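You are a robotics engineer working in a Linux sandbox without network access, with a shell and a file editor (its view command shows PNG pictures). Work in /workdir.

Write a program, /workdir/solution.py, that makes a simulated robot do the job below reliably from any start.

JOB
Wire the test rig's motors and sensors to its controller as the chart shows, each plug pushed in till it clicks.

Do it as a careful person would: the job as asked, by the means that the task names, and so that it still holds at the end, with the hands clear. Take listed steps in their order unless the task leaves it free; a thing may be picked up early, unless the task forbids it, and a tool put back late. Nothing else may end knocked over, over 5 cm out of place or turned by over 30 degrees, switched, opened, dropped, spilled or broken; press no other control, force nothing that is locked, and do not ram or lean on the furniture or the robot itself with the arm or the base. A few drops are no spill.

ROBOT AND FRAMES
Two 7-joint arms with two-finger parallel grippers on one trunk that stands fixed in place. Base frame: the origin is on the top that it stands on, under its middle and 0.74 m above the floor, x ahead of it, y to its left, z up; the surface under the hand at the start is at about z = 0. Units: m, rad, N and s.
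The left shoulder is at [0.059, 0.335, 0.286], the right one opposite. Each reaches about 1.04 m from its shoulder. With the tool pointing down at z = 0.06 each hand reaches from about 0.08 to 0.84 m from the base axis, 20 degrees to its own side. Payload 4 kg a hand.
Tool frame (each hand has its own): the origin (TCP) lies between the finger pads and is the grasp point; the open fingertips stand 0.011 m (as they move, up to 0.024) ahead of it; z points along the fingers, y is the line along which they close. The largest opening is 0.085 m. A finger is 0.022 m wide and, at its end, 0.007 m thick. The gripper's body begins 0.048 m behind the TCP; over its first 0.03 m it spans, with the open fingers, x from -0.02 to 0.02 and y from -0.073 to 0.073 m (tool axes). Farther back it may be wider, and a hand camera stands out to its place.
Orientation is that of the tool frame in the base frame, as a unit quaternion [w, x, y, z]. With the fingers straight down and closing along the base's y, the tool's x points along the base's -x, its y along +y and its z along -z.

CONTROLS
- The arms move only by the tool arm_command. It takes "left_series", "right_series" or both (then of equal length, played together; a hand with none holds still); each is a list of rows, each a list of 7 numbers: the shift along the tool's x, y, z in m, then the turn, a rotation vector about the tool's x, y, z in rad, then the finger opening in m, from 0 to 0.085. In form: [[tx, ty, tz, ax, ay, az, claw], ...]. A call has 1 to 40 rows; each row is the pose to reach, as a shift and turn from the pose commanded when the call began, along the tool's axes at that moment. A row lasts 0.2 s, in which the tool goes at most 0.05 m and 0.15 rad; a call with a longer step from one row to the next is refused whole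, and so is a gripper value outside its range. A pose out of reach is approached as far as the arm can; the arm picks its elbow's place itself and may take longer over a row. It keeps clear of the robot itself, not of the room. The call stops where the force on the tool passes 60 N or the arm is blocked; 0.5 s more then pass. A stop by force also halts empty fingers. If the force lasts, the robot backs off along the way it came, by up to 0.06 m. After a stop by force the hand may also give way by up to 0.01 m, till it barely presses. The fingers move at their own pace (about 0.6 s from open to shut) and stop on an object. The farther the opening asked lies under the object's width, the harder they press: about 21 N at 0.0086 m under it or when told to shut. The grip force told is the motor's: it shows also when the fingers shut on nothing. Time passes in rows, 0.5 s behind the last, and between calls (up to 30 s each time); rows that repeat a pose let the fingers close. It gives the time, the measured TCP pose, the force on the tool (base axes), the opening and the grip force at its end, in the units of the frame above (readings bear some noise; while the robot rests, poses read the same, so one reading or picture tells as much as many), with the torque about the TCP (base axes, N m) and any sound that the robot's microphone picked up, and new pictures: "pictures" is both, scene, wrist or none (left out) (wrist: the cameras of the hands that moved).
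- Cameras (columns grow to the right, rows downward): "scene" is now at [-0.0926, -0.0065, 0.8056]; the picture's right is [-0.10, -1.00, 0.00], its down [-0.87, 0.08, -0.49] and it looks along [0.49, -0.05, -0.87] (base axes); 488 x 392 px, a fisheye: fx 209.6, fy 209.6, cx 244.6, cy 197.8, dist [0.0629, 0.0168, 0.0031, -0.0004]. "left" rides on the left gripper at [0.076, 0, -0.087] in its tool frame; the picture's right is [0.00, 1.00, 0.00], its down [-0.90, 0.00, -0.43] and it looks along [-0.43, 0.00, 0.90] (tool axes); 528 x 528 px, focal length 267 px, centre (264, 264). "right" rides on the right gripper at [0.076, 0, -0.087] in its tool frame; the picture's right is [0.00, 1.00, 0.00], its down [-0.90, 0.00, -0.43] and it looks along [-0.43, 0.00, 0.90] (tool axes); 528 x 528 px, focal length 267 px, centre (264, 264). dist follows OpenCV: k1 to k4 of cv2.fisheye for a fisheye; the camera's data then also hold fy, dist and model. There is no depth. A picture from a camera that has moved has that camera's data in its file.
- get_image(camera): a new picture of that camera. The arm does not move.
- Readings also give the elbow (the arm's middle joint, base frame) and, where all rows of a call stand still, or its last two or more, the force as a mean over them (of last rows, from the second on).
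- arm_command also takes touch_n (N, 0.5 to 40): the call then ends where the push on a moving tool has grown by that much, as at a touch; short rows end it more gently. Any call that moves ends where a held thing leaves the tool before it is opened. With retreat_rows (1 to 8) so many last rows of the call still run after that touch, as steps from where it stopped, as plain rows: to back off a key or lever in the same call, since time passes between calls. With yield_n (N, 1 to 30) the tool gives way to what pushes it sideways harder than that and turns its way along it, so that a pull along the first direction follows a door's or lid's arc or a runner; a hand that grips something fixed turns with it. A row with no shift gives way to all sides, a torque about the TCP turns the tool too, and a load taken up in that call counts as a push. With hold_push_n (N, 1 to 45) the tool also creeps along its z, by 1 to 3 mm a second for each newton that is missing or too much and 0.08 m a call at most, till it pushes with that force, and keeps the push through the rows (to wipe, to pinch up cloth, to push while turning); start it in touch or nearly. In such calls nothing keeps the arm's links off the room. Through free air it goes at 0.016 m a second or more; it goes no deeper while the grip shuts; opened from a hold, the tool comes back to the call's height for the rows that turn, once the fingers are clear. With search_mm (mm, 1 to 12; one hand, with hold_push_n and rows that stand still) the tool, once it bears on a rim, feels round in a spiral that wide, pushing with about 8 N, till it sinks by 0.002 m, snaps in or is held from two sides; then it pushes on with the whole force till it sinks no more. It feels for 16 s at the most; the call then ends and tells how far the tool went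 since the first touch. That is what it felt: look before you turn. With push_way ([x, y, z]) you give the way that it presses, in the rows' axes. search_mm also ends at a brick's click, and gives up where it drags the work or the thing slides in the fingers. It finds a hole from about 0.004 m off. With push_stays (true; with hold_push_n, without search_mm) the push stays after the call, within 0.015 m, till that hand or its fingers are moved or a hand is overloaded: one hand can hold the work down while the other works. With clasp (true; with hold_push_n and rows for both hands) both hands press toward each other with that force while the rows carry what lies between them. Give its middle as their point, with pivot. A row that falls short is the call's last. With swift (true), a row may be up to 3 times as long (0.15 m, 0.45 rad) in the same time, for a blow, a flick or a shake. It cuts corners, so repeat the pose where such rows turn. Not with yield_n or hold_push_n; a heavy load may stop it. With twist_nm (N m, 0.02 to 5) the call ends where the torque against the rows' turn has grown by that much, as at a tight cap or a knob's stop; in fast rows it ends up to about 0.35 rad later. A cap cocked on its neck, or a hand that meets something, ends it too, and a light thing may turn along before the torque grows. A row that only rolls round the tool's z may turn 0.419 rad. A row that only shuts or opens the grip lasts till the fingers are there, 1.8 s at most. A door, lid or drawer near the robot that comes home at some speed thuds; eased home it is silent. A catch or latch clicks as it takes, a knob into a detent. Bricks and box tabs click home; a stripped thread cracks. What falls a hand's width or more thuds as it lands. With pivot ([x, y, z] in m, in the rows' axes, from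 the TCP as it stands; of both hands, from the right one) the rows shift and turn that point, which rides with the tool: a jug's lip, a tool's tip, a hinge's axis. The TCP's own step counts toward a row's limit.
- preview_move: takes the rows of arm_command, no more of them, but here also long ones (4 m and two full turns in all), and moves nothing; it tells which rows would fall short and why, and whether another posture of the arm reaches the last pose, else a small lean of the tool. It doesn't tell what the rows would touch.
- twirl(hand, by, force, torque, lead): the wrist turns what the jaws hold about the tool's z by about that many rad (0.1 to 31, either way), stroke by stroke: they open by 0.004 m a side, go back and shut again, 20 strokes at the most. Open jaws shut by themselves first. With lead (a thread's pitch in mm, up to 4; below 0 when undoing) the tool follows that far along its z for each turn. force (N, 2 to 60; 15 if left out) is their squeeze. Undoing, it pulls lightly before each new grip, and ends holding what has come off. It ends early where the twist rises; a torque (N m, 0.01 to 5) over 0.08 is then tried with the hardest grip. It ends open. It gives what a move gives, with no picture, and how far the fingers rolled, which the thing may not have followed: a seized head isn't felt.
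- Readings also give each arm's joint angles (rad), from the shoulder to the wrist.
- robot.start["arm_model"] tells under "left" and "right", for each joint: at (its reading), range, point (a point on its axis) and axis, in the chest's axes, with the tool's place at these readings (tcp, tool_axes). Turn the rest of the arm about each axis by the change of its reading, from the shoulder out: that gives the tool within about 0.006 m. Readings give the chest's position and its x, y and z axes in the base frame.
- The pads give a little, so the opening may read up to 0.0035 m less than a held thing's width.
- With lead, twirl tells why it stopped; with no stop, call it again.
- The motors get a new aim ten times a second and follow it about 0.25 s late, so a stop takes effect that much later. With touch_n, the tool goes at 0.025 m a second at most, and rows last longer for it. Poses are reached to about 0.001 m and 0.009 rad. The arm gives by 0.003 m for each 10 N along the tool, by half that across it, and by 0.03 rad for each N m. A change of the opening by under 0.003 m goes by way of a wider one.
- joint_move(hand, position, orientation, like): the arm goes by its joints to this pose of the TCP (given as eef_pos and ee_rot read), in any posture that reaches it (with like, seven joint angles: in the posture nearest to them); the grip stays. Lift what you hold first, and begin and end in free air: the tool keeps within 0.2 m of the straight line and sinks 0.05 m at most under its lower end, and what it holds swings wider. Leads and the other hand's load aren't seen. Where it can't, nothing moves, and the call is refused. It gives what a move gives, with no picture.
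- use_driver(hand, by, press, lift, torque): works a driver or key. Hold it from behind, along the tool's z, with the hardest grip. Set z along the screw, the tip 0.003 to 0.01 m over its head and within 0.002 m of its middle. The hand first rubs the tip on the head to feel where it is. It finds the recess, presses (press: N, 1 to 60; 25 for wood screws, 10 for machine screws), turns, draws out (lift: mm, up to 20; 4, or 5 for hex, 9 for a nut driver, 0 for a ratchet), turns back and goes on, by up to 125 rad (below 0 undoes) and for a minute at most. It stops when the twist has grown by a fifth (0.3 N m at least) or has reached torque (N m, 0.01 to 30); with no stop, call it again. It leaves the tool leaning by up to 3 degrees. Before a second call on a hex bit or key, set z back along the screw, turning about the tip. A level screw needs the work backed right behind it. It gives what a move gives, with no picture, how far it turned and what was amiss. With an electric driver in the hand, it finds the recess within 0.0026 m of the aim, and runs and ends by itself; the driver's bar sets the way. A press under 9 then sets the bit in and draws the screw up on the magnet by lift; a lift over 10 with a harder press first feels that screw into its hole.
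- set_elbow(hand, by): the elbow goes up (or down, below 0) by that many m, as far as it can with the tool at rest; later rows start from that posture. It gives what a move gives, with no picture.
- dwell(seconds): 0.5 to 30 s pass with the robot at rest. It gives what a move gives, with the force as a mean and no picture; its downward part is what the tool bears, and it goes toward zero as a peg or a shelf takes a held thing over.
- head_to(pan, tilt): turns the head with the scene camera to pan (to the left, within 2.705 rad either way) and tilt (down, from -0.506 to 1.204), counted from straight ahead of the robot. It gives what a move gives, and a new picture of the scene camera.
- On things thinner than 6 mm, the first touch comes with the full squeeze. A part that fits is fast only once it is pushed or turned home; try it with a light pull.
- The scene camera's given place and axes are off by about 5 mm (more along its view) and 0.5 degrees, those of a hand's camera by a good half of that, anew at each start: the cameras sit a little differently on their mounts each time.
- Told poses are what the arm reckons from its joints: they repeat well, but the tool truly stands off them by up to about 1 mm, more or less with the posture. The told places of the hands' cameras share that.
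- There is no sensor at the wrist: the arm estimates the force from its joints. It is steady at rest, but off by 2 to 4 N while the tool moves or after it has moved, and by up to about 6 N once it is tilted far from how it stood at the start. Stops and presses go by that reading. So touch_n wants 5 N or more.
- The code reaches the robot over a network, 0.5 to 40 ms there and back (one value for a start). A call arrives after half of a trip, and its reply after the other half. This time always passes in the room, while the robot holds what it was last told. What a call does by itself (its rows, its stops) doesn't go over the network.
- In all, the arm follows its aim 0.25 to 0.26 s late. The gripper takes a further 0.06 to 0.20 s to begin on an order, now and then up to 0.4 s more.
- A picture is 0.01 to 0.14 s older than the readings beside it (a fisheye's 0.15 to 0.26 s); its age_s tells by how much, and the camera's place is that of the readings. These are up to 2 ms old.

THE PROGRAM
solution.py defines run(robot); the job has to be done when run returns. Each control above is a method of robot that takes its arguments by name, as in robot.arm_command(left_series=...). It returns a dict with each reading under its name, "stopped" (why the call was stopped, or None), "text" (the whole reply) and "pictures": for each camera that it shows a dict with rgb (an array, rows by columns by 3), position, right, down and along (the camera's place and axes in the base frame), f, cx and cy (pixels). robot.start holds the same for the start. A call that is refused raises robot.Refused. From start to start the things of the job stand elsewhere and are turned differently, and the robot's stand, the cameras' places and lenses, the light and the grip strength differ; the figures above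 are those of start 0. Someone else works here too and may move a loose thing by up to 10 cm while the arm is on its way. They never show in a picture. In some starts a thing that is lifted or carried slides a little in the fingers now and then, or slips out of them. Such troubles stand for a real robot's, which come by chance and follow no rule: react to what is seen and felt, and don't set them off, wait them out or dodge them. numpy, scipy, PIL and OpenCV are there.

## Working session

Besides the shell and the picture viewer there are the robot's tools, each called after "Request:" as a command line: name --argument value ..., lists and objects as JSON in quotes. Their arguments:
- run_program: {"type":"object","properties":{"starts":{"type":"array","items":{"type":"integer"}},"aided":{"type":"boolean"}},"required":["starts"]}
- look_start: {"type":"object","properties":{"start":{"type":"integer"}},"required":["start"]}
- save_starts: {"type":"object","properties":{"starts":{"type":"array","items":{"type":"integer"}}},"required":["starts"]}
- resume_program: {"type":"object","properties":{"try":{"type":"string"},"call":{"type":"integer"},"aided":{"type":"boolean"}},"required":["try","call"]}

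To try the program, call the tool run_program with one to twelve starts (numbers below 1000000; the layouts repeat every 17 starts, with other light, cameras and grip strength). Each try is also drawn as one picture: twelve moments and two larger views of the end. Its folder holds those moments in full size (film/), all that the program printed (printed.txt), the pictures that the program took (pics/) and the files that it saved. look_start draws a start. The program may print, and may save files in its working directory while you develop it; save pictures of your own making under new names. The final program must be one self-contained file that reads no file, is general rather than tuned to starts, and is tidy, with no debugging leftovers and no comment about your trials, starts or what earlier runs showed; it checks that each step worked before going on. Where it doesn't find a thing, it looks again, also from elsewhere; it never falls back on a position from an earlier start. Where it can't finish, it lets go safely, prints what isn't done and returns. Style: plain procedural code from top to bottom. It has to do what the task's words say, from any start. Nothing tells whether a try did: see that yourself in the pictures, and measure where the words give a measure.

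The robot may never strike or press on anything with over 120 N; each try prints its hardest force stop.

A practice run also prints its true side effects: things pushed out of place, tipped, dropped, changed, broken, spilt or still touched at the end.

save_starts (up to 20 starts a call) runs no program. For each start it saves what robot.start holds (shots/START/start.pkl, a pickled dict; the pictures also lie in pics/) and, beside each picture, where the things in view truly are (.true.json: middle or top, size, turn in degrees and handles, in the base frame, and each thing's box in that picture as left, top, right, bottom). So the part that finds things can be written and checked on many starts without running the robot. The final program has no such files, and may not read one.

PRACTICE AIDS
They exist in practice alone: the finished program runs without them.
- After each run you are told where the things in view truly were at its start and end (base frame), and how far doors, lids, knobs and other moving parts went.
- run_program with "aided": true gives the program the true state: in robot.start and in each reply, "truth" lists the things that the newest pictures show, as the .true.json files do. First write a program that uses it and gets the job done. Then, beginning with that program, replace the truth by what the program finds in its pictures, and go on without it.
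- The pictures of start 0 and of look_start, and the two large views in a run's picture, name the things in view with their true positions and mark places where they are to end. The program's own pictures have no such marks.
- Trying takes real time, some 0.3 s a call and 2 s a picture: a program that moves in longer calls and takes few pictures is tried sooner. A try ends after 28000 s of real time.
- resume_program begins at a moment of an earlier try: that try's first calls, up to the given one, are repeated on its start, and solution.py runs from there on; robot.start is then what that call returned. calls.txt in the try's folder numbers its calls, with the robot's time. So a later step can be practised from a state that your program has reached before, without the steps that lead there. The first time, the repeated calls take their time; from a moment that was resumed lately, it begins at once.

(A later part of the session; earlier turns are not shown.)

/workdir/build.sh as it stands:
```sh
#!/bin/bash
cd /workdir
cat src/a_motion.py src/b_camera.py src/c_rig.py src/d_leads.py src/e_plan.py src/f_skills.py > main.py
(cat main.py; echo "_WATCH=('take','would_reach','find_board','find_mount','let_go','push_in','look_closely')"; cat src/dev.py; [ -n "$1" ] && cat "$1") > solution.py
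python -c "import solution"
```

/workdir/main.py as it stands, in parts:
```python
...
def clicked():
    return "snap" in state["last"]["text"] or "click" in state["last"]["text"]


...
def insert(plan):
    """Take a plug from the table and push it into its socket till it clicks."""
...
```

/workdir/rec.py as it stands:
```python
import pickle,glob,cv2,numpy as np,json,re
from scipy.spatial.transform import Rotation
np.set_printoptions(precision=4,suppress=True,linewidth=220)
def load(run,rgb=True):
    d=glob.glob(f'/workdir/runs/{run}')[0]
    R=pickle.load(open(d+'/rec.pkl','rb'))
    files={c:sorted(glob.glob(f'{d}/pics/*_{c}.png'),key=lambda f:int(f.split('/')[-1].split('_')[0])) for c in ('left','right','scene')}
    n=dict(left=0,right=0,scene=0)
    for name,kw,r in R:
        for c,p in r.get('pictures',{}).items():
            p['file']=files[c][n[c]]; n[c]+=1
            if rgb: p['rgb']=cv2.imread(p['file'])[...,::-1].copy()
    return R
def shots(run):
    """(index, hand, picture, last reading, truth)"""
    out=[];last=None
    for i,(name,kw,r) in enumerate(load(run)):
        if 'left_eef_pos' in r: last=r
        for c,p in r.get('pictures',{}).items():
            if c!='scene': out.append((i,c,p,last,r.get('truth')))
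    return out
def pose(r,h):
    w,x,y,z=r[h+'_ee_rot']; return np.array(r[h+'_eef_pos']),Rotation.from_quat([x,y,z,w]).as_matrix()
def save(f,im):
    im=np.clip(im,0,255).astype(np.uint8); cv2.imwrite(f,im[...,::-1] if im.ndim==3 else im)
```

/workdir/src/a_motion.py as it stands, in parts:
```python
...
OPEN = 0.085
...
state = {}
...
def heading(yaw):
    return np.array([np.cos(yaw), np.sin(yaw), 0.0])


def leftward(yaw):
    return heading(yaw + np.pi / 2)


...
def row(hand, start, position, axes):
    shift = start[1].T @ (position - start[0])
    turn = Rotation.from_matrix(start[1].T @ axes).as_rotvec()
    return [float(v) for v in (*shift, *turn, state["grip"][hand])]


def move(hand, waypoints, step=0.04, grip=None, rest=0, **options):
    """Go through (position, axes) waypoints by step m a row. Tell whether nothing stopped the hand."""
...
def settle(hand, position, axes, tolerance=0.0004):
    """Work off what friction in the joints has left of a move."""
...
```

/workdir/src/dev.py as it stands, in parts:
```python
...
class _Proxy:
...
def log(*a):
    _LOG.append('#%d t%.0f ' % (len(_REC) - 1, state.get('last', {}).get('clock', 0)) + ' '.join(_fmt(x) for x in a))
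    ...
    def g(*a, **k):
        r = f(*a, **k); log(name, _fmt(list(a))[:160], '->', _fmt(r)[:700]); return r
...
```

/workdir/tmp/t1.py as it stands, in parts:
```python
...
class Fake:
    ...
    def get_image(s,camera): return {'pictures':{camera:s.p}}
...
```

View /workdir/tmp/g.png

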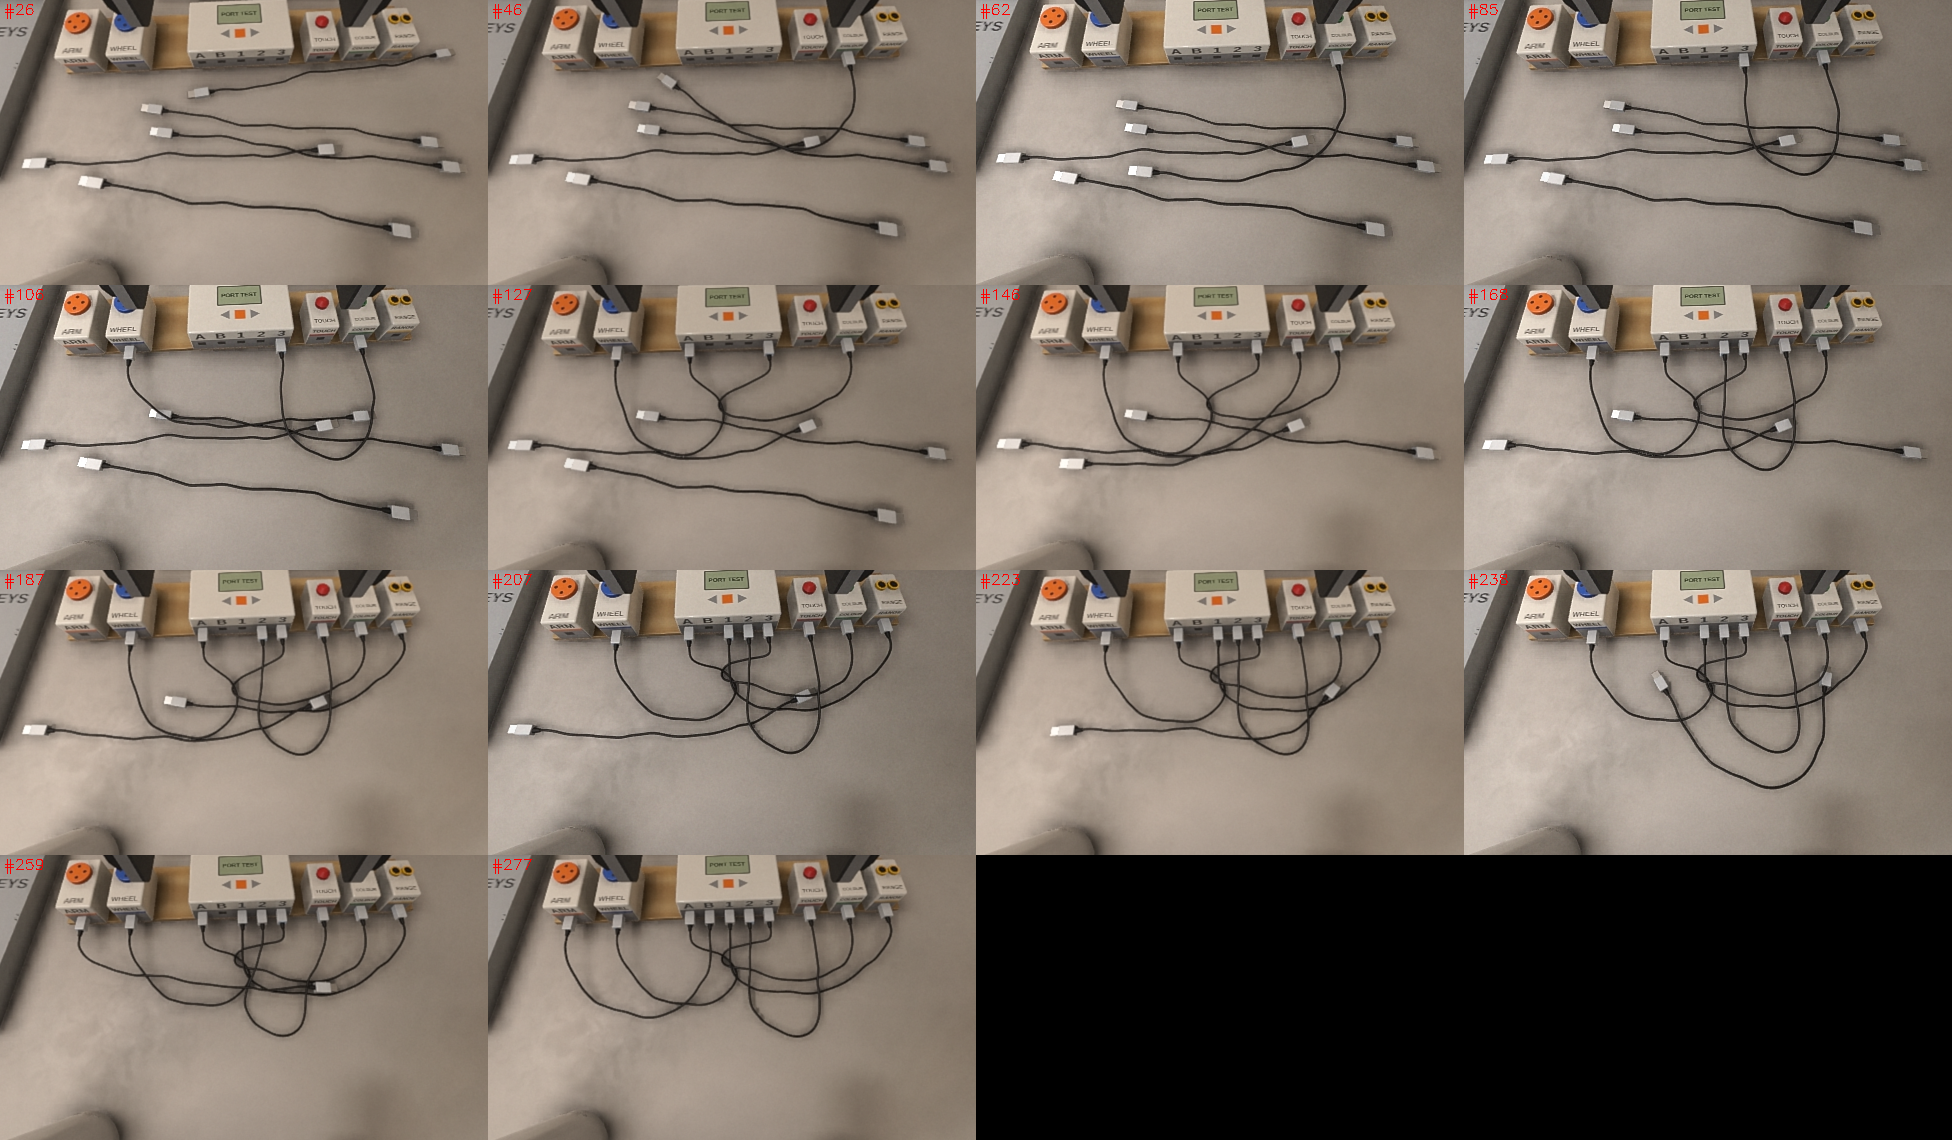

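```bash
cd /workdir && for s in 0 1 12; do echo == $s; python tmp/lg.py 007_start$s | sed -E 's/pitch ([0-9.]+) [0-9.-]+ socket/p\1 s/; s/ cost.*//' | cut -c1-150 | head -64; done
```

```text
== 0
#0 RIG (0.401, -0.029, -92.0)
#4 REFUSED joint_move it found no way there; nothing moved
#5 REFUSED joint_move it found no way there; nothing moved
#10 REFUSED joint_move it found no way there; nothing moved
#32 t79 PLAN insert right [0.283 0.183 0.006] yaw:1.615 p0.080 s 0.183
#40 t93 slid -0.0021 mouth [ 0.0007 -0. 0.036 ]
#46 row 3 (right hand): SANK | the right went: [0.003, -0.0011, 0.0] | heard: snap 
#46 t104 end True [ 0.0007 -0.0011 -0.0002] [-1.7 0.5 -0.7]
#54 t119 PLAN insert left [ 0.282 -0.203 0.006] yaw:-1.299 p0.300 s 0.064
#62 t133 slid 0.0001 mouth [-0. -0.0005 0.036 ]
#65 row 12 (left hand): TOUCH | heard: snap 
#65 t138 end True [-0.0004 -0.0002 -0.0001] [-2.9 0.4 -0.3]
#72 t144 PLAN insert left [ 0.241 -0.252 0.006] yaw:-1.600 p0.080 s -0.200
#83 t164 slid 0.0001 mouth [-0. -0.001 0.036]
#88 row 3 (left hand): SANK | the left went: [0.004, 0.0005, 0.0] | heard: snap 
#88 t172 end True [0.0001 0.001 0.0003] [-1.1 0. 1.1]
#96 t186 PLAN insert right [0.242 0.15 0.006] yaw:1.419 p0.080 s -0.067
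#106 t201 slid 0.0003 mouth [0.0007 0. 0.036 ]
#111 heard: snap
#111 t208 end True [ 0.0001 -0.0001 -0. ] [-11.2 -1.1 2.1]
#118 t214 PLAN insert right [0.222 0.251 0.006] yaw:1.600 p0.080 s 0.264
#126 t230 slid 0.0003 mouth [ 0.0007 -0.0005 0.036 ]
#131 heard: snap
#131 t236 end True [-0.0007 -0.0002 0.0005] [-9.6 -3.3 0.9]
#136 RIG (0.403, -0.029, -92.0)
#139 t251 PLAN insert left [ 0.214 -0.127 0.006] yaw:-1.510 p0.080 s 0.031
#147 t266 slid 0.0003 mouth [ 0.0006 -0. 0.036 ]
#151 heard: snap
#151 t272 end True [0.0003 0.0004 0.0002] [-10.8 0.1 2.5]
#158 t278 PLAN insert left [ 0.104 -0.180 0.006] yaw:-1.707 p0.080 s -0.135
#166 t294 slid 0.0001 mouth [ 0.0013 -0.001 0.036 ]
#171 heard: snap
#171 t300 end True [-0.0002 0.0006 -0.0002] [-9.3 2.9 2. ]
#179 t314 PLAN insert right [0.180 0.198 0.006] yaw:1.525 p0.080 s -0.034
#189 t331 slid 0.0001 mouth [0.0021 0. 0.036 ]
#194 heard: snap
#194 t337 end True [ 0.0005 -0. 0.0001] [-11.3 0.5 4.2]
#202 t350 PLAN shift left [ 0.190 -0.342 0.006] yaw:-1.465 p0.080 s -0.266
#216 t372 PLAN insert left [ 0.211 -0.377 0.006] yaw:-1.344 p0.080 s -0.266
#224 t386 slid -0.0001 mouth [ 0.002 -0. 0.036]
#230 RIG (0.431, -0.03, -86.0)
#230 the left went: [0.0571, -0.0044, -0.0004] | heard: snap
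#230 t404 end True [ 0.0537 -0.0044 -0.0003] [-10.4 0. 1. ]
#243 t422 PLAN shift left [0.303 0.232 0.002 ] yaw:0.331 cable:True} p0.000 s -0.067
#245 t427 take None
#255 t441 PLAN shift left [0.303 0.232 0.002] yaw:0.346 cable:True} p0.000 s -0.067
#257 t447 take None
#267 t461 PLAN shift left [0.303 0.232 0.002 ] yaw:0.346 cable:True} p0.000 s -0.067
#269 t466 take None
#280 t485 PLAN shift right [0.107 0.011 0.006] yaw:1.993 p0.180 s 0.183
#300 t520 PLAN insert right [0.144 0.027 0.006] yaw:1.767 p0.080 s 0.183
#310 RIG (0.421, -0.002, -90.0)
#311 heard: pop
#324 t561 PLAN insert left [ 0.308 -0.234 0.006] yaw:-0.422 p0.300 s -0.200
#332 t573 slid -0.0001 mouth None
#348 t594 PLAN insert left [0.289 0.156 0.006] yaw:0.181 p0.080 s 0.183
#357 t607 slid 0.0003 mouth None
#373 t627 PLAN insert left [ 0.301 -0.228 0.006] yaw:-0.407 p0.080 s -0.200
#381 t640 slid 0.0001 mouth None
#397 t661 PLAN shift left [ 0.300 -0.227 0.006] yaw:-0.392 p0.080 s -0.200
#417 t701 real time 1778.5203 cpu 93.1716
== 1
#0 RIG (0.448, 0.024, -91.0)
#8 REFUSED joint_move it found no way there; nothing moved
#9 REFUSED joint_move it found no way there; nothing moved
#10 REFUSED joint_move it found no way there; nothing moved
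#30 t64 PLAN shift right [0.347 0.236 0.006] yaw:1.585 p0.080 s 0.184
#38 t76 take None
#42 t80 PLAN insert right [0.310 0.239 0.006] yaw:1.585 p0.080 s 0.184
#51 t100 slid 0.0001 mouth [-0. -0. 0.036]
#56 row 12 (right hand): TOUCH 
#57 row 3 (right hand): SANK | the right went: [0.0048, 0.0003, 0.0005] | heard: snap 
#57 t113 end True [0.0013 0.0006 0.0005] [-2.8 -0.2 1. ]
#65 t129 PLAN insert left [ 0.303 -0.152 0.006] yaw:-1.284 p0.080 s 0.065
#73 t142 slid 0.0001 mouth [-0.0006 0.0015 0.036 ]
#78 heard: snap
#78 t149 end True [ 0.0009 -0.0002 -0.0001] [-10.2 0.6 4.5]
#85 t155 PLAN insert left [ 0.276 -0.238 0.006] yaw:-1.570 p0.080 s -0.199
#93 t173 slid -0.0001 mouth [-0.0007 -0. 0.036 ]
#98 row 12 (left hand): TOUCH | heard: snap 
#98 t179 end True [-0.0003 0.0001 -0.0004] [ 1.7 -1.5 -1.5]
#106 t193 PLAN insert right [0.275 0.197 0.006] yaw:1.404 p0.080 s -0.066
#115 t208 slid -0.0003 mouth [ 0.0007 -0. 0.036 ]
#120 heard: snap
#120 t215 end True [0.0002 0.0006 0.0003] [-12. 2.6 4.6]
#127 t221 PLAN insert right [0.188 0.174 0.006] yaw:1.480 p0.080 s 0.264
#136 t238 slid -0.0003 mouth [ 0.0007 -0.0005 0.036 ]
#142 row 3 (right hand): SANK | the right went: [0.0046, -0.0015, -0.0001] | heard: snap 
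#142 t250 end True [ 0.0007 -0.0011 0.0001] [1.1 3.7 3. ]
#150 t262 PLAN insert left [ 0.201 -0.066 0.006] yaw:-1.677 p0.080 s 0.032
#158 t276 slid -0.0003 mouth [0.0007 0.001 0.036 ]
#160 heard: snap
#160 t281 end True [0.0008 0.0003 0. ] [-9.6 1.8 3.7]
#167 t287 PLAN insert left [ 0.188 -0.142 0.006] yaw:-1.645 p0.080 s -0.134
#175 t302 slid -0.0003 mouth [-0. -0. 0.036]
#180 row 12 (left hand): TOUCH 
#181 row 3 (left hand): SANK | the left went: [0.0046, 0.0006, 0.0007] | heard: snap 
#181 t315 end True [0.002 0.0011 0.0008] [-0.5 0.1 0. ]
#189 t326 PLAN insert right [0.250 0.265 0.006] yaw:1.510 p0.080 s -0.033
#197 t340 slid -0.0001 mouth [ 0.0007 -0. 0.036 ]
#202 row 9 (right hand): TOUCH 
#203 row 3 (right hand): SANK | the right went: [0.015, 0.0001, -0.0012] | heard: snap 
#203 t352 end True [ 0.0027 0.0008 -0.0023] [-2.3 2.5 2.1]
#216 t371 real time 906.2555 cpu 43.6238
== 12
#1 RIG (0.448, 0.132, -88.0)
#4 REFUSED joint_move it found no way there; nothing moved
#27 t65 PLAN insert left [ 0.414 -0.237 0.006] yaw:-1.404 p0.080 s -0.201
#35 t84 slid -0.0005 mouth [ 0.0013 -0. 0.036 ]
#40 heard: snap
#40 t91 end True [ 0.0003 -0.0003 0.0004] [-10.1 1.7 1.6]
#43 RIG (0.449, 0.131, -87.0)
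#48 t107 PLAN shift right [0.357 0.232 0.006] yaw:0.996 p0.420 s -0.067
#63 t134 PLAN insert right [0.209 0.235 0.006] yaw:1.495 p0.080 s -0.067
#74 t154 slid 0.0001 mouth [0.0014 0. 0.036 ]
#79 heard: snap
#79 t161 end True [ 0.0002 0. -0. ] [-11.1 -3.3 4.7]
#86 t167 PLAN insert right [0.311 0.271 0.006] yaw:1.449 p0.080 s 0.184
#94 t184 slid -0.0017 mouth [ 0.0021 -0.001 0.036 ]
#100 row 3 (right hand): SANK | the right went: [0.0035, -0.0015, 0.0001] | heard: snap 
#100 t196 end True [ 0.0007 -0.0008 0.0002] [ 0.3 -0.1 0.3]
#108 t211 PLAN insert left [ 0.271 -0.061 0.006] yaw:-1.449 p0.080 s 0.065
#116 t226 slid -0.0005 mouth [ 0.004 -0.0011 0.036 ]
#121 heard: snap
#121 t232 end True [0. 0.0002 0.0003] [-12. -1.9 1.9]
#128 t239 PLAN insert left [ 0.137 -0.089 0.006] yaw:-1.737 p0.080 s -0.135
#137 t255 slid -0.0001 mouth [ 0.0034 -0.0005 0.036 ]
#140 heard: snap
#140 t261 end True [ 0.0008 -0.0006 -0.0001] [-8.9 -1.4 1.7]
#148 t274 PLAN insert right [0.202 0.335 0.006] yaw:1.570 p0.080 s -0.034
#157 t290 slid -0.0003 mouth [ 0.002 -0.0005 0.036 ]
#162 heard: snap
#162 t297 end True [0.0001 0.0002 0.0002] [-8.3 -3.2 4.9]
#170 t309 PLAN insert left [ 0.219 -0.185 0.006] yaw:-1.677 p0.080 s -0.266
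#179 t325 slid -0.0003 mouth [ 0.0047 -0.0001 0.036 ]
#181 heard: snap
#181 t330 end True [ 0.0002 -0.0003 0.0003] [-10.8 1.8 1.2]
#183 RIG (0.451, 0.131, -87.0)
#189 t344 PLAN insert right [0.274 0.227 0.006] yaw:1.374 p0.080 s -0.001
#197 t358 slid -0.0023 mouth [ 0.0035 -0.001 0.036 ]
#200 row 12 (right hand): TOUCH 
#201 row 3 (right hand): SANK | the right went: [0.0047, -0.0003, 0.0005] | heard: snap 
#201 t370 end True [0.0029 0.0001 0.0004] [-2.5 0.7 -0.2]
#209 t390 PLAN shift left [0.234 0.11 0.002 ] yaw:-1.309 cable:True} p0.000 s 0.031
#225 t418 PLAN shift right [0.231 0.306 0.002 ] yaw:1.557 cable:True} p0.000 s 0.264
#240 t447 PLAN insert left [0.299 0.198 0.006] yaw:0.619 p0.000 s 0.264
#248 t460 slid -0.0001 mouth [ 0.0048 -0.001 0.036 ]
#253 heard: snap
#253 t467 end True [ 0.0007 -0.0001 0.0002] [-11.1 -4.9 2.9]
#258 RIG (0.453, 0.132, -87.0)
#260 t474 PLAN insert left [0.272 0.000 0.006] yaw:-1.600 p0.080 s 0.031
#268 t489 slid -0.0007 mouth [ 0.0062 -0.0006 0.036 ]
#270 row 12 (left hand): TOUCH 
#271 row 3 (left hand): SANK | the left went: [0.0065, -0.0004, -0.0025] | heard: snap 
#271 t501 end True [ 0.0052 0.0002 -0.002 ] [-2.1 -0.9 1.2]
#278 t513 real time 1316.8165 cpu 54.8318
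```

```bash
cd /workdir && cat > tmp/push.py <<'E'
import sys; sys.path.insert(0,'/workdir')
from rec import *
for run in sys.argv[1:]:
    R=load(run,False)
    for i,(n,kw,r) in enumerate(R):
        if n=='arm_command' and kw.get('touch_n')==14:
            h='left' if 'left_series' in kw else 'right'
            j=i-1
            while 'left_eef_pos' not in R[j][2]: j-=1
            p0,a0=pose(R[j][2],h); p1,a1=pose(r,h); rows=np.array(kw[h+'_series'])
            f0=np.array(R[j][2][h+'_ft_force']); f1=np.array(r[h+'_ft_force'])
            t=p0+a0@rows[-1,:3]
            print(run[-3:],i,h[0],'y%.2f'%p1[1],'miss',np.round((p1-t)*1000,1),'rot',np.round(Rotation.from_matrix(a1@a0.T).as_rotvec(),3),'f0',f0,'f',f1,'snap' if 'snap' in r['text'] else '','TOUCH' if r['stopped'] else '')
E
python tmp/push.py 007_start0 007_start1 007_start10 007_start12
```

```text
rt0 45 r y0.16 miss [-8.1 -0.  -0.1] rot [-0.014  0.016  0.005] f0 [ 1.3 -1.   0. ] f [-9.6 -2.3  1.9]  
rt0 65 l y0.04 miss [-6.4  0.  -0.1] rot [-0.     0.     0.002] f0 [-0.6  0.1  0.1] f [-2.9  0.4 -0.3] snap TOUCH
rt0 87 l y-0.23 miss [-9.9  0.7  0. ] rot [0.008 0.002 0.   ] f0 [-0.2  1.5  0.4] f [-12.2   4.9   3.1]  
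rt0 111 r y-0.09 miss [-5.9  0.1 -0. ] rot [0.008 0.014 0.008] f0 [ 1.8 -0.3  0.7] f [-11.2  -1.1   2.1] snap 
rt0 131 r y0.24 miss [-6.7 -0.   0.5] rot [-0.004  0.004  0.006] f0 [1.1 0.1 0.2] f [-9.6 -3.3  0.9] snap 
rt0 151 l y0.01 miss [-5.7  0.6  0.2] rot [ 0.01   0.016 -0.004] f0 [-0.7 -0.1 -0.3] f [-10.8   0.1   2.5] snap 
rt0 171 l y-0.16 miss [-6.2  0.8 -0.2] rot [-0.004  0.006 -0.004] f0 [-0.3  1.7  0.9] f [-9.3  2.9  2. ] snap 
rt0 194 r y-0.06 miss [-5.5  0.2  0.1] rot [0.004 0.01  0.01 ] f0 [ 1.3 -1.   0.4] f [-11.3   0.5   4.2] snap 
rt0 229 l y-0.29 miss [-9.6  0.2  0.1] rot [0.008 0.014 0.   ] f0 [-0.9  1.6  0.5] f [-11.5   3.8   1.8]  
rt1 56 r y0.21 miss [-9.7  0.4 -0.3] rot [0.01  0.008 0.01 ] f0 [-0.7  0.7  1.4] f [-4.5 -1.8 -0.9]  TOUCH
rt1 78 l y0.09 miss [-5.1 -0.1 -0.1] rot [-0.002  0.     0.006] f0 [0.6 0.  1.6] f [-10.2   0.6   4.5] snap 
rt1 98 l y-0.17 miss [-6.3  0.3 -0.4] rot [ 0.002 -0.01   0.008] f0 [0.  0.6 0.5] f [ 1.7 -1.5 -1.5] snap TOUCH
rt1 120 r y-0.04 miss [-5.7  0.7  0.3] rot [-0.002  0.004 -0.002] f0 [-0.1  2.   2. ] f [-12.    2.6   4.6] snap 
rt1 141 r y0.29 miss [-9.9  0.7  0.2] rot [-0.004  0.008  0.006] f0 [0.4 1.4 3.8] f [-12.2  -4.    4.9]  
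rt1 160 l y0.06 miss [-5.2  0.5  0. ] rot [-0.002  0.014 -0.006] f0 [-1.  -1.  -0.5] f [-9.6  1.8  3.7] snap 
rt1 180 l y-0.11 miss [-8.7  0.9  0. ] rot [-0.004  0.004 -0.006] f0 [ 1.6 -0.4  0.3] f [-0.2  1.4  1.5]  TOUCH
rt1 202 r y-0.01 miss [-18.6   0.9  -0.9] rot [-0.002  0.016 -0.008] f0 [-1.5  2.4  2.6] f [-3.   2.   2.1]  TOUCH
t10 43 l y-0.30 miss [-8.8 -0.   0.2] rot [-0.002  0.018 -0.004] f0 [-0.6  0.4 -0.6] f [-10.    3.8   1. ]  
t10 79 l y-0.16 miss [-7.4 -0.8  0. ] rot [ 0.004  0.008 -0.007] f0 [-0.4  1.6 -1.1] f [-12.7   1.2   0.7]  
t10 98 l y-0.23 miss [-8.7  0.2  0. ] rot [ 0.008  0.002 -0.002] f0 [ 0.   1.2 -0.3] f [-11.4   4.    1.2]  
t10 134 r y-0.13 miss [-5.2 -0.4 -0.2] rot [-0.     0.018  0.004] f0 [-1.4 -1.8 -1.2] f [-11.8  -0.1   1.7] snap 
t10 152 r y0.09 miss [-5.7  0.3  0.1] rot [-0.004  0.006  0.008] f0 [-1.  -1.8 -2. ] f [-8.5 -2.9  2. ] snap 
t10 191 l y-0.03 miss [-4.9 -0.4  0.3] rot [0.004 0.004 0.004] f0 [-0.9  0.4 -0.6] f [-9.9  1.6  2.8] snap 
t10 229 r y0.17 miss [-6.4 -0.3  0.1] rot [0.002 0.002 0.   ] f0 [-0.4  0.  -1.6] f [-8.5 -4.   0.4] snap 
t10 263 l y-0.06 miss [-16.1  -0.9   0.3] rot [ 0.012  0.016 -0.008] f0 [-0.7 -0.2 -0.7] f [-1.1 -0.2 -1.6]  TOUCH
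t10 296 l y-0.16 miss [-15.3  -0.9   0.1] rot [ 0.004  0.004 -0.01 ] f0 [-0.1  0.  -0.9] f [-2.6  0.3  0.3]  TOUCH
t10 367 l y-0.13 miss [-4.5  0.4  1.5] rot [ 0.002  0.006 -0.012] f0 [0.9 0.7 0. ] f [-5.5  1.5  3.7]  
t10 391 l y-0.13 miss [-4.4 -0.9  1.4] rot [-0.002  0.01  -0.006] f0 [-1.1  1.   0. ] f [-5.8 -0.1  4.7]  
t10 417 l y-0.13 miss [-3.8 -1.1 -0.2] rot [-0.002  0.01  -0.004] f0 [ 1.3  0.3 -0.6] f [-4.4 -0.8  2. ]  
t12 40 l y-0.07 miss [-5.7 -0.5  0.4] rot [0.002 0.01  0.   ] f0 [-0.3  0.1 -0.4] f [-10.1   1.7   1.6] snap 
t12 79 r y0.06 miss [-5.8 -0.2 -0. ] rot [-0.002  0.002 -0.004] f0 [ 1.2 -1.4 -0.7] f [-11.1  -3.3   4.7] snap 
t12 99 r y0.31 miss [-8.7  0.3  0.1] rot [-0.012  0.004 -0.002] f0 [-0.9  0.3  0. ] f [-11.7  -3.8   3.9]  
t12 121 l y0.19 miss [-6.  -0.1  0.3] rot [ 0.004  0.012 -0.002] f0 [ 0.  -1.3 -0.5] f [-12.   -1.9   1.9] snap 
t12 140 l y-0.01 miss [-5.2 -0.9 -0.1] rot [ 0.008  0.01  -0.006] f0 [-0.1 -1.8 -0.5] f [-8.9 -1.4  1.7] snap 
t12 162 r y0.09 miss [-5.9 -0.1  0.2] rot [-0.004 -0.    -0.006] f0 [-0.6 -0.4  0.8] f [-8.3 -3.2  4.9] snap 
t12 181 l y-0.14 miss [-5.8 -0.5  0.3] rot [ 0.002  0.016 -0.01 ] f0 [-0.7 -0.1  0.1] f [-10.8   1.8   1.2] snap 
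t12 200 r y0.13 miss [-7.7 -0.1 -0.2] rot [ 0.004 -0.002  0.006] f0 [-1.  -1.3  2.2] f [-4.1 -1.   1.3]  TOUCH
t12 253 l y0.39 miss [-5.3 -0.4  0.2] rot [-0.002  0.016  0.002] f0 [-1.1 -1.8 -0.8] f [-11.1  -4.9   2.9] snap 
t12 270 l y0.16 miss [-7.2 -0.3  0.6] rot [ 0.002  0.002 -0.004] f0 [ 0.  -1.5  0.6] f [-1.3 -2.2  0.3]  TOUCH
```

```bash
cd /workdir && python - <<'E'
import sys; sys.path.insert(0,'/workdir')
from rec import *
R=load('007_start1',False)
for i in range(30,39):
    n,kw,r=R[i]
    print(i,n,r.get('right_eef_pos'),r.get('right_finger_gap'),r.get('right_ft_force'),r.get('stopped'),[p['file'][-14:] for p in r.get('pictures',{}).values()])
print([l for l in open('runs/007_start1/log.txt') if l.startswith(('#30 ','#32 '))])
import glob,json
for s in range(17):
    T=json.load(open(glob.glob(f'shots/{s}/**/*scene.true.json',recursive=True)[0]))
    print(s,[ (t['foot_top_z'],t['tilt']) for t in T if t['name']=='lead plug' and (t['foot_top_z'][1]>0.0135)])
E
```

```text
30 preview_move None None None None []
31 arm_command [0.3365, 0.241, 0.0955] 0.0236 [0.2, 0.0, 0.8] None []
32 get_image None None None None ['/039_right.png']
33 arm_command [0.339, 0.2307, 0.0493] 0.0236 [0.2, -1.5, 2.5] None []
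34 arm_command [0.3396, 0.2306, 0.0311] 0.0236 [0.2, 2.1, 2.7] None []
35 arm_command [0.3397, 0.2309, 0.0316] 0.0 [0.6, 0.8, 2.1] None []
36 arm_command [0.3397, 0.2309, 0.0315] 0.0228 [0.7, 0.7, 2.4] None []
37 arm_command [0.3399, 0.2304, 0.0518] 0.0228 [0.5, 1.2, 1.8] None []
38 arm_command [0.3389, 0.2306, 0.1202] 0.0228 [1.0, 0.2, 0.4] None []
['#30 preview_move stopped=None | every row is in reach\n', '#30 t64 would_reach [right, [[[0.3395 0.2309 0.1212], [[ 0.015  -0.9463  0.3229] [-0.9967  0.0117  0.0805] [-0.0799 -0.323  -0.943 ]]], [[0.3395 0.2309 0.0312], [[ 0.015  -0.9463   -> True\n', '#30 t64 PLAN shift right {at:[0.3473 0.2368 0.0065] yaw:1.5858 sure:0.9546} pitch 0.0800 -0.3300 socket 0.1842 cost 1.1241 None {at:[0.2933 0.3268 0.0065] yaw:1.8030}\n', '#32 t68 look_closely [right, {at:[0.3473 0.2368 0.0065] yaw:1.5858 sure:0.9546}, 0.0800, -0.3300] -> {at:[0.3472 0.2367 0.0065] yaw:1.5858 sure:0.9922}\n']Traceback (most recent call last):
  File "<stdin>", line 11, in <module>
TypeError: string indices must be integers, not 'str'
```

```bash
cd /workdir && python - <<'E'
import glob,json,cv2,numpy as np
for s in range(17):
    T=json.load(open(glob.glob(f'shots/{s}/**/*scene.true.json',recursive=True)[0]))
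    T=T if isinstance(T,list) else T.get('things',T)
    print(s,[ (t['foot_top_z'],t['tilt']) for t in T if t['name']=='lead plug' and (t['foot_top_z'][1]>0.0135)],end='; ')
a=cv2.imread('runs/007_start1/pics/039_right.png')[::-1,::-1]
fs=sorted(glob.glob('runs/007_start1/pics/*_right.png'))
print([f[-13:] for f in fs[:24]])
E
python - <<'E'
import sys; sys.path.insert(0,'/workdir')
from rec import *
R=load('007_start1',False)
fs=[p['file'] for i in (32,41,44,49,51) for p in R[i][2].get('pictures',{}).values()]
print(fs)
ims=[cv2.imread(f)[::-1,::-1] for f in fs]
out=[cv2.resize(im[110:330,154:374],None,fx=2,fy=2,interpolation=cv2.INTER_CUBIC) for im in ims]
cv2.imwrite('tmp/g.png',np.vstack([np.hstack(out),np.hstack([cv2.resize(im,(440,440)) for im in ims])]))
E
```

```text
0 []; 1 [([0.0, 0.014], 88)]; 2 [([0.0, 0.014], 92)]; 3 [([0.0, 0.014], 88)]; 4 []; 5 []; 6 []; 7 []; 8 []; 9 []; 10 []; 11 []; 12 []; 13 [([0.0, 0.014], 88)]; 14 [([0.0, 0.014], 89)]; 15 []; 16 [([0.0, 0.014], 88)]; ['000_right.png', '008_right.png', '015_right.png', '018_right.png', '020_right.png', '023_right.png', '026_right.png', '039_right.png', '050_right.png', '054_right.png', '060_right.png', '063_right.png', '078_right.png', '131_right.png', '137_right.png', '139_right.png', '151_right.png', '155_right.png', '160_right.png', '162_right.png', '176_right.png', '223_right.png', '228_right.png', '230_right.png']
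['/workdir/runs/007_start1/pics/039_right.png', '/workdir/runs/007_start1/pics/050_right.png', '/workdir/runs/007_start1/pics/054_right.png', '/workdir/runs/007_start1/pics/060_right.png', '/workdir/runs/007_start1/pics/063_right.png']
```

View /workdir/tmp/g.png

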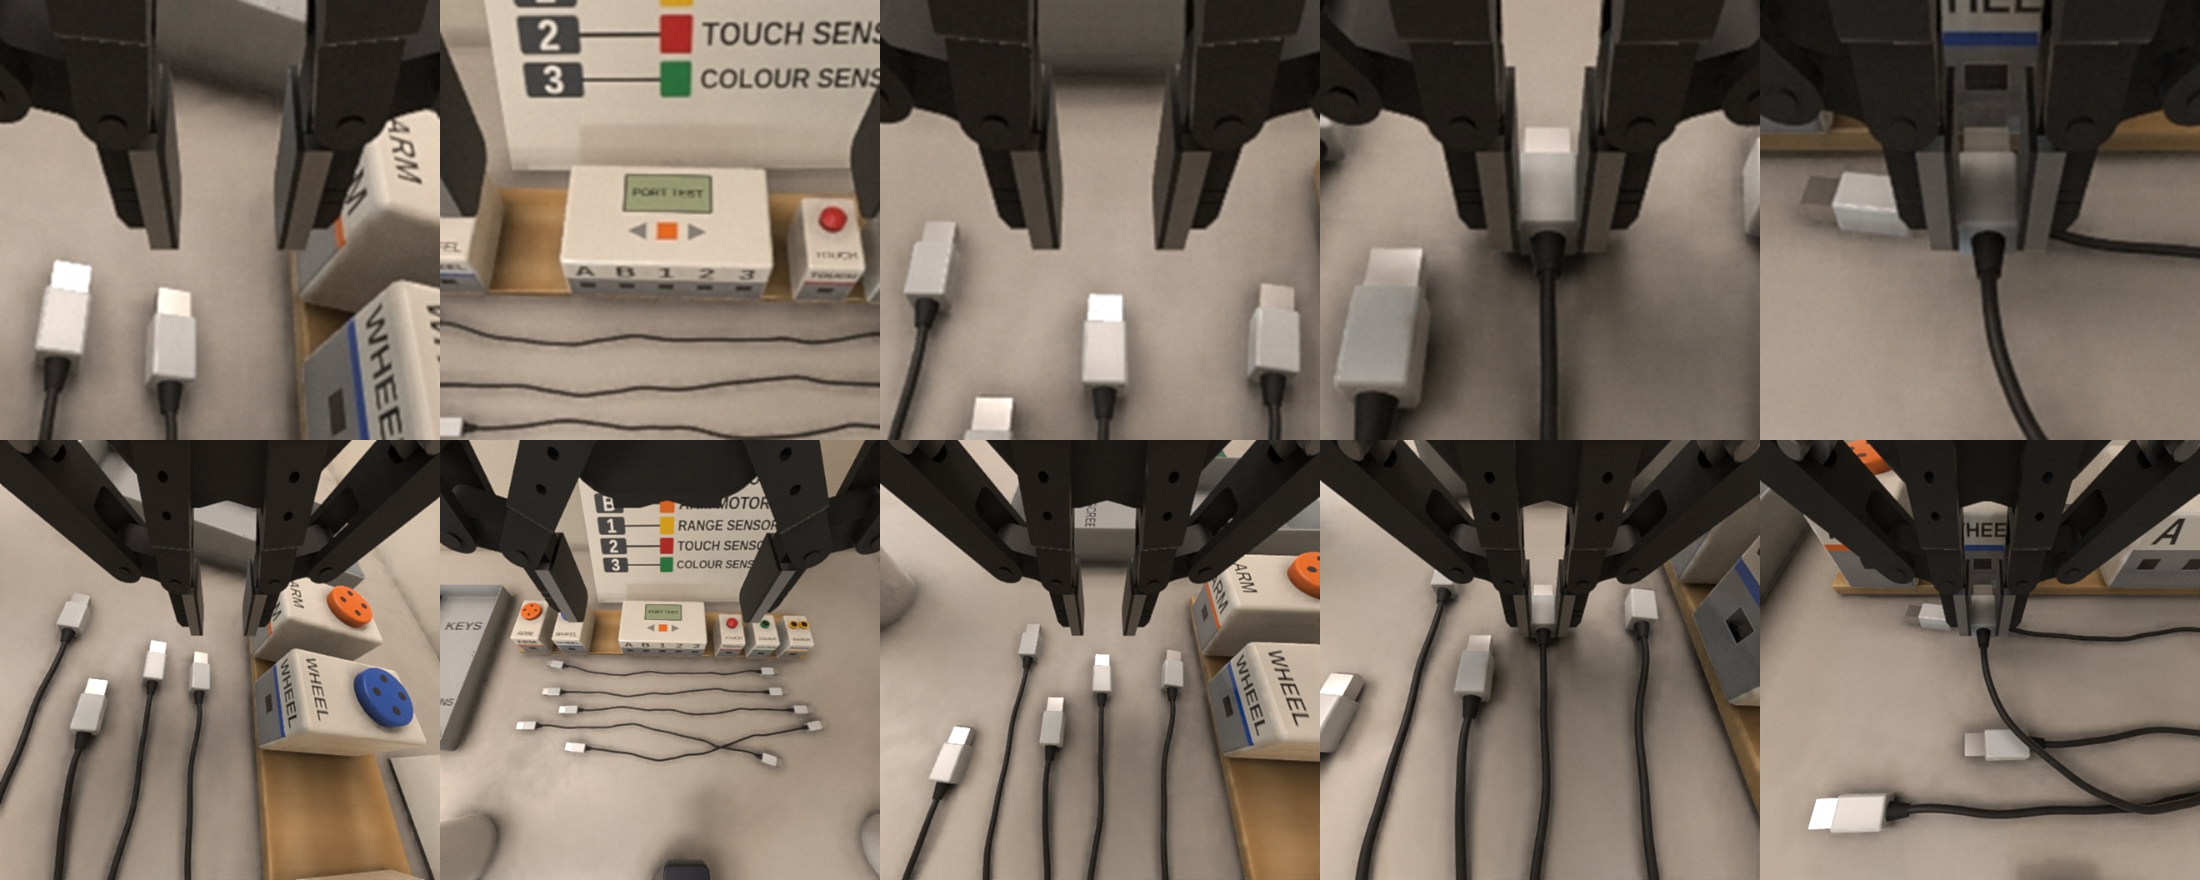

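```bash
cd /workdir && sed -n '222,232p' runs/007_start0/calls.txt | cut -c1-160; python - <<'E'
import sys; sys.path.insert(0,'/workdir')
from rec import *
R=load('007_start0',False)
for i in range(223,231): print(i,R[i][0],{k:v for k,v in R[i][1].items() if 'series' not in k},R[i][2].get('clock'),R[i][2].get('left_eef_pos'),R[i][2].get('left_ee_rot'))
E
```

```text
222 387.7 s arm_command
223 388.4 s arm_command
224 389.1 s arm_command
225 389.9 s arm_command
226 392.8 s arm_command
227 403.5 s arm_command
228 405.1 s arm_command
229 406.0 s arm_command
230 406.9 s arm_command
231 408.6 s arm_command
232 411.3 s arm_command
223 arm_command {} 386.1 [0.2788, -0.29, 0.0585] [0.039, 0.016, 0.999, -0.001]
224 get_image {'camera': 'left'} None None None
225 arm_command {} 387.7 [0.2985, -0.2918, 0.0588] [0.039, 0.016, 0.999, -0.001]
226 arm_command {} 388.4 [0.2995, -0.2906, 0.0583] [0.039, 0.016, 0.999, -0.001]
227 arm_command {} 389.1 [0.2984, -0.2916, 0.0585] [0.039, 0.016, 0.999, -0.001]
228 arm_command {} 389.9 [0.2994, -0.2916, 0.0583] [0.039, 0.016, 0.999, -0.001]
229 arm_command {'touch_n': 14} 392.8 [0.3128, -0.2919, 0.0587] [0.032, 0.016, 0.999, 0.003]
230 arm_command {'hold_push_n': 15, 'search_mm': 4, 'push_way': [-0.9969261407633916, 0.0, 0.07834711138651158]} 403.5 [0.3701, -0.2963, 0.0583] [0.038, 0.008, 0.999, -0.028]
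```

```bash
cd /workdir && cat > tmp/exp1.py <<'E'

def _run(robot):
    state.clear(); state.update(robot=robot, last=robot.start, grip={'left':0.0,'right':OPEN})
    h='left'; p0,ax=pose(h); way=heading(-0.035); lf=leftward(-0.035)
    def rig():
        r=robot.get_image(camera='scene')
        return [(t['centre'][:2],t['yaw']) for t in r.get('truth',[]) if t['name']=='test rig']
    def rep(tag):
        d=pose(h)[0]-p0
        log(tag,np.array([d@way,d@lf,d[2]])*1000,np.array(state['last'][h+'_ft_force']),np.array(state['last'][h+'_ft_torque']))
    def rows(ds,**kw):
        st=pose(h)
        state['last']=robot.arm_command(left_series=[row(h,st,st[0]+d*way,st[1]) for d in ds],**kw)
    log(rig())
    for dy,stroke in ((0,0.019),(0.0015,0.019),(-0.0015,0.019),(0,0.016),(0,0.022),(0.0015,0.016)):
        move(h,[(p0+dy*lf,ax)],step=0.005); settle(h,p0+dy*lf,ax); rep('pre %s %s'%(dy,stroke))
        rows([0.002,0.004,0.006,0.008,0.010],touch_n=8); rep('in')
        rows([stroke,stroke,0.008]); rep('stroke'); ok=clicked()
        log(rig())
        rows([-0.025,-0.025]); rep('out')
        log(rig())
E
./build.sh tmp/exp1.py
```

```text
(no output)
```

Request:
resume_program --try "007_start0" --call 225 --aided true

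```text
start 0: the program ran to its end; ended at 436 s after 47 calls; force stops 0; side effects: none; picture: runs/008_start0/film.png
truly, at the start (base frame, m): black lead middle [0.16, -0.123, 0.003]; lead plug middle [0.088, 0.084, 0.007], turned 16.0 degrees; lead plug middle [0.186, -0.334, 0.007], turned 171.0 degrees; black lead middle [0.15, 0.028, 0.004]; lead plug middle [0.184, 0.243, 0.007], turned 2.0 degrees; lead plug middle [0.102, -0.185, 0.007], turned 178.0 degrees; black lead middle [0.217, 0.031, 0.003]; lead plug middle [0.22, 0.253, 0.007], turned -1.0 degrees; lead plug middle [0.216, -0.19, 0.007], turned -180.0 degrees; black lead middle [0.242, -0.035, 0.003]; lead plug middle [0.244, 0.187, 0.007], turned -1.0 degrees; black lead middle [0.286, -0.038, 0.003]; lead plug middle [0.281, 0.184, 0.007], turned 1.0 degrees; lead plug middle [0.291, -0.259, 0.007], turned -179.0 degrees; wiring chart middle [0.582, -0.005, 0.133], turned -88.0 degrees; test rig middle [0.401, -0.029, 0.043], turned -92.0 degrees
truly, at the end (base frame, m): black lead middle [0.16, -0.123, 0.003]; lead plug middle [0.088, 0.084, 0.007], turned 16.0 degrees; black lead middle [0.143, 0.029, 0.004]; lead plug middle [0.183, 0.246, 0.007], turned -15.0 degrees; lead plug middle [0.108, -0.189, 0.007], turned 172.0 degrees; black lead middle [0.235, 0.072, 0.003]; lead plug middle [0.324, 0.266, 0.007], turned -50.0 degrees; lead plug middle [0.203, -0.144, 0.007], turned 173.0 degrees; black lead middle [0.235, -0.11, 0.007]; lead plug middle [0.343, -0.083, 0.008], turned -117.0 degrees; black lead middle [0.237, 0.035, 0.02]; lead plug middle [0.345, 0.152, 0.036], turned -85.0 degrees; test rig middle [0.421, -0.03, 0.043], turned -88.0 degrees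; wiring chart middle [0.582, -0.005, 0.133], turned -88.0 degrees
```

```bash
cd /workdir; cat runs/008_start0/log.txt | cut -c1-200 | head -30
```

```text
#1 t401 [[[0.4210, -0.0300], -88.0000]]
#2 t402 pre 0 0.019 [0. 0. 0.] [-0.9  0.2  0.9] [-0.14 -0.04  0.09]
#3 t403 in [10.5111 -0.1323  0.3   ] [-0.9  0.2  1. ] [-0.18 -0.1   0.24]
#4 t405 stroke [17.996  0.43   0.7  ] [-0.2  0.3  0.6] [0.06 0.   0.02]
#5 t405 [[[0.4210, -0.0300], -88.0000]]
#6 t406 out [-6.8993 -0.1415  0.4   ] [-0.3  0.3  0.7] [-0.05 -0.08  0.04]
#7 t406 [[[0.4210, -0.0300], -88.0000]]
#10 t408 pre 0.0015 0.019 [-0.1559  1.5955  0.3   ] [-0.5  0.2 -0.7] [-0.13  0.08  0.11]
#11 t410 in [ 9.8694  1.046  -0.6   ] [-1.7  0.5  0.4] [-0.23 -0.22  0.21]
#12 t411 stroke [17.6507  1.7187  0.2   ] [-0.7  0.8 -0.1] [-0.02 -0.04  0.17]
#13 t411 [[[0.4210, -0.0300], -88.0000]]
#14 t412 out [-7.0482  1.2541  0.5   ] [-1.3 -0.3  0.7] [ 0.15 -0.18  0.11]
#15 t412 [[[0.4210, -0.0300], -88.0000]]
#19 t415 pre -0.0015 0.019 [-0.1229 -2.2057  0.2   ] [-0.4  0.7  0.9] [-0.03  0.17  0.1 ]
#20 t416 in [10.1743 -1.9452 -0.1   ] [-0.7  0.7  1.1] [-0.28 -0.07  0.21]
#21 t417 stroke [17.6592 -1.3829  0.6   ] [-1.   1.9 -0.3] [-0.13 -0.14  0.09]
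#22 t417 [[[0.4210, -0.0300], -88.0000]]
#23 t418 out [-7.9356 -1.9789 -0.1   ] [-0.7  1.1  0.6] [-0.13 -0.11 -0.09]
#24 t418 [[[0.4210, -0.0300], -88.0000]]
#27 t421 pre 0 0.016 [-0.1034  0.0964 -0.3   ] [-1.7  1.1  0.6] [-0.16 -0.23  0.07]
#28 t422 in [ 9.7186 -0.3601 -0.2   ] [-0.7  1.1  0.4] [-0.31 -0.13  0.23]
#29 t423 stroke [18.1309 -0.5659  0.2   ] [-1.   1.2  1.5] [-0.2  -0.12  0.04]
#30 t423 [[[0.4210, -0.0300], -88.0000]]
#31 t424 out [-7.0167  0.3547  0.    ] [0.  0.7 0.5] [ 0.04 -0.04  0.14]
#32 t424 [[[0.4210, -0.0300], -88.0000]]
#33 t425 pre 0 0.022 [ 0.007  -0.1999  0.    ] [ 0.   1.2 -0.2] [-0.25  0.04  0.18]
#34 t427 in [10.3287 -0.639  -0.8   ] [-1.2  0.7  0.4] [-0.11 -0.15  0.08]
#35 t428 stroke [17.931  -0.5729 -0.7   ] [-0.1  0.3 -1. ] [-0.01  0.08  0.  ]
#36 t428 [[[0.4210, -0.0300], -88.0000]]
#37 t429 out [-6.8958 -0.2415 -0.3   ] [0.3 0.5 0.4] [0.   0.05 0.21]
```

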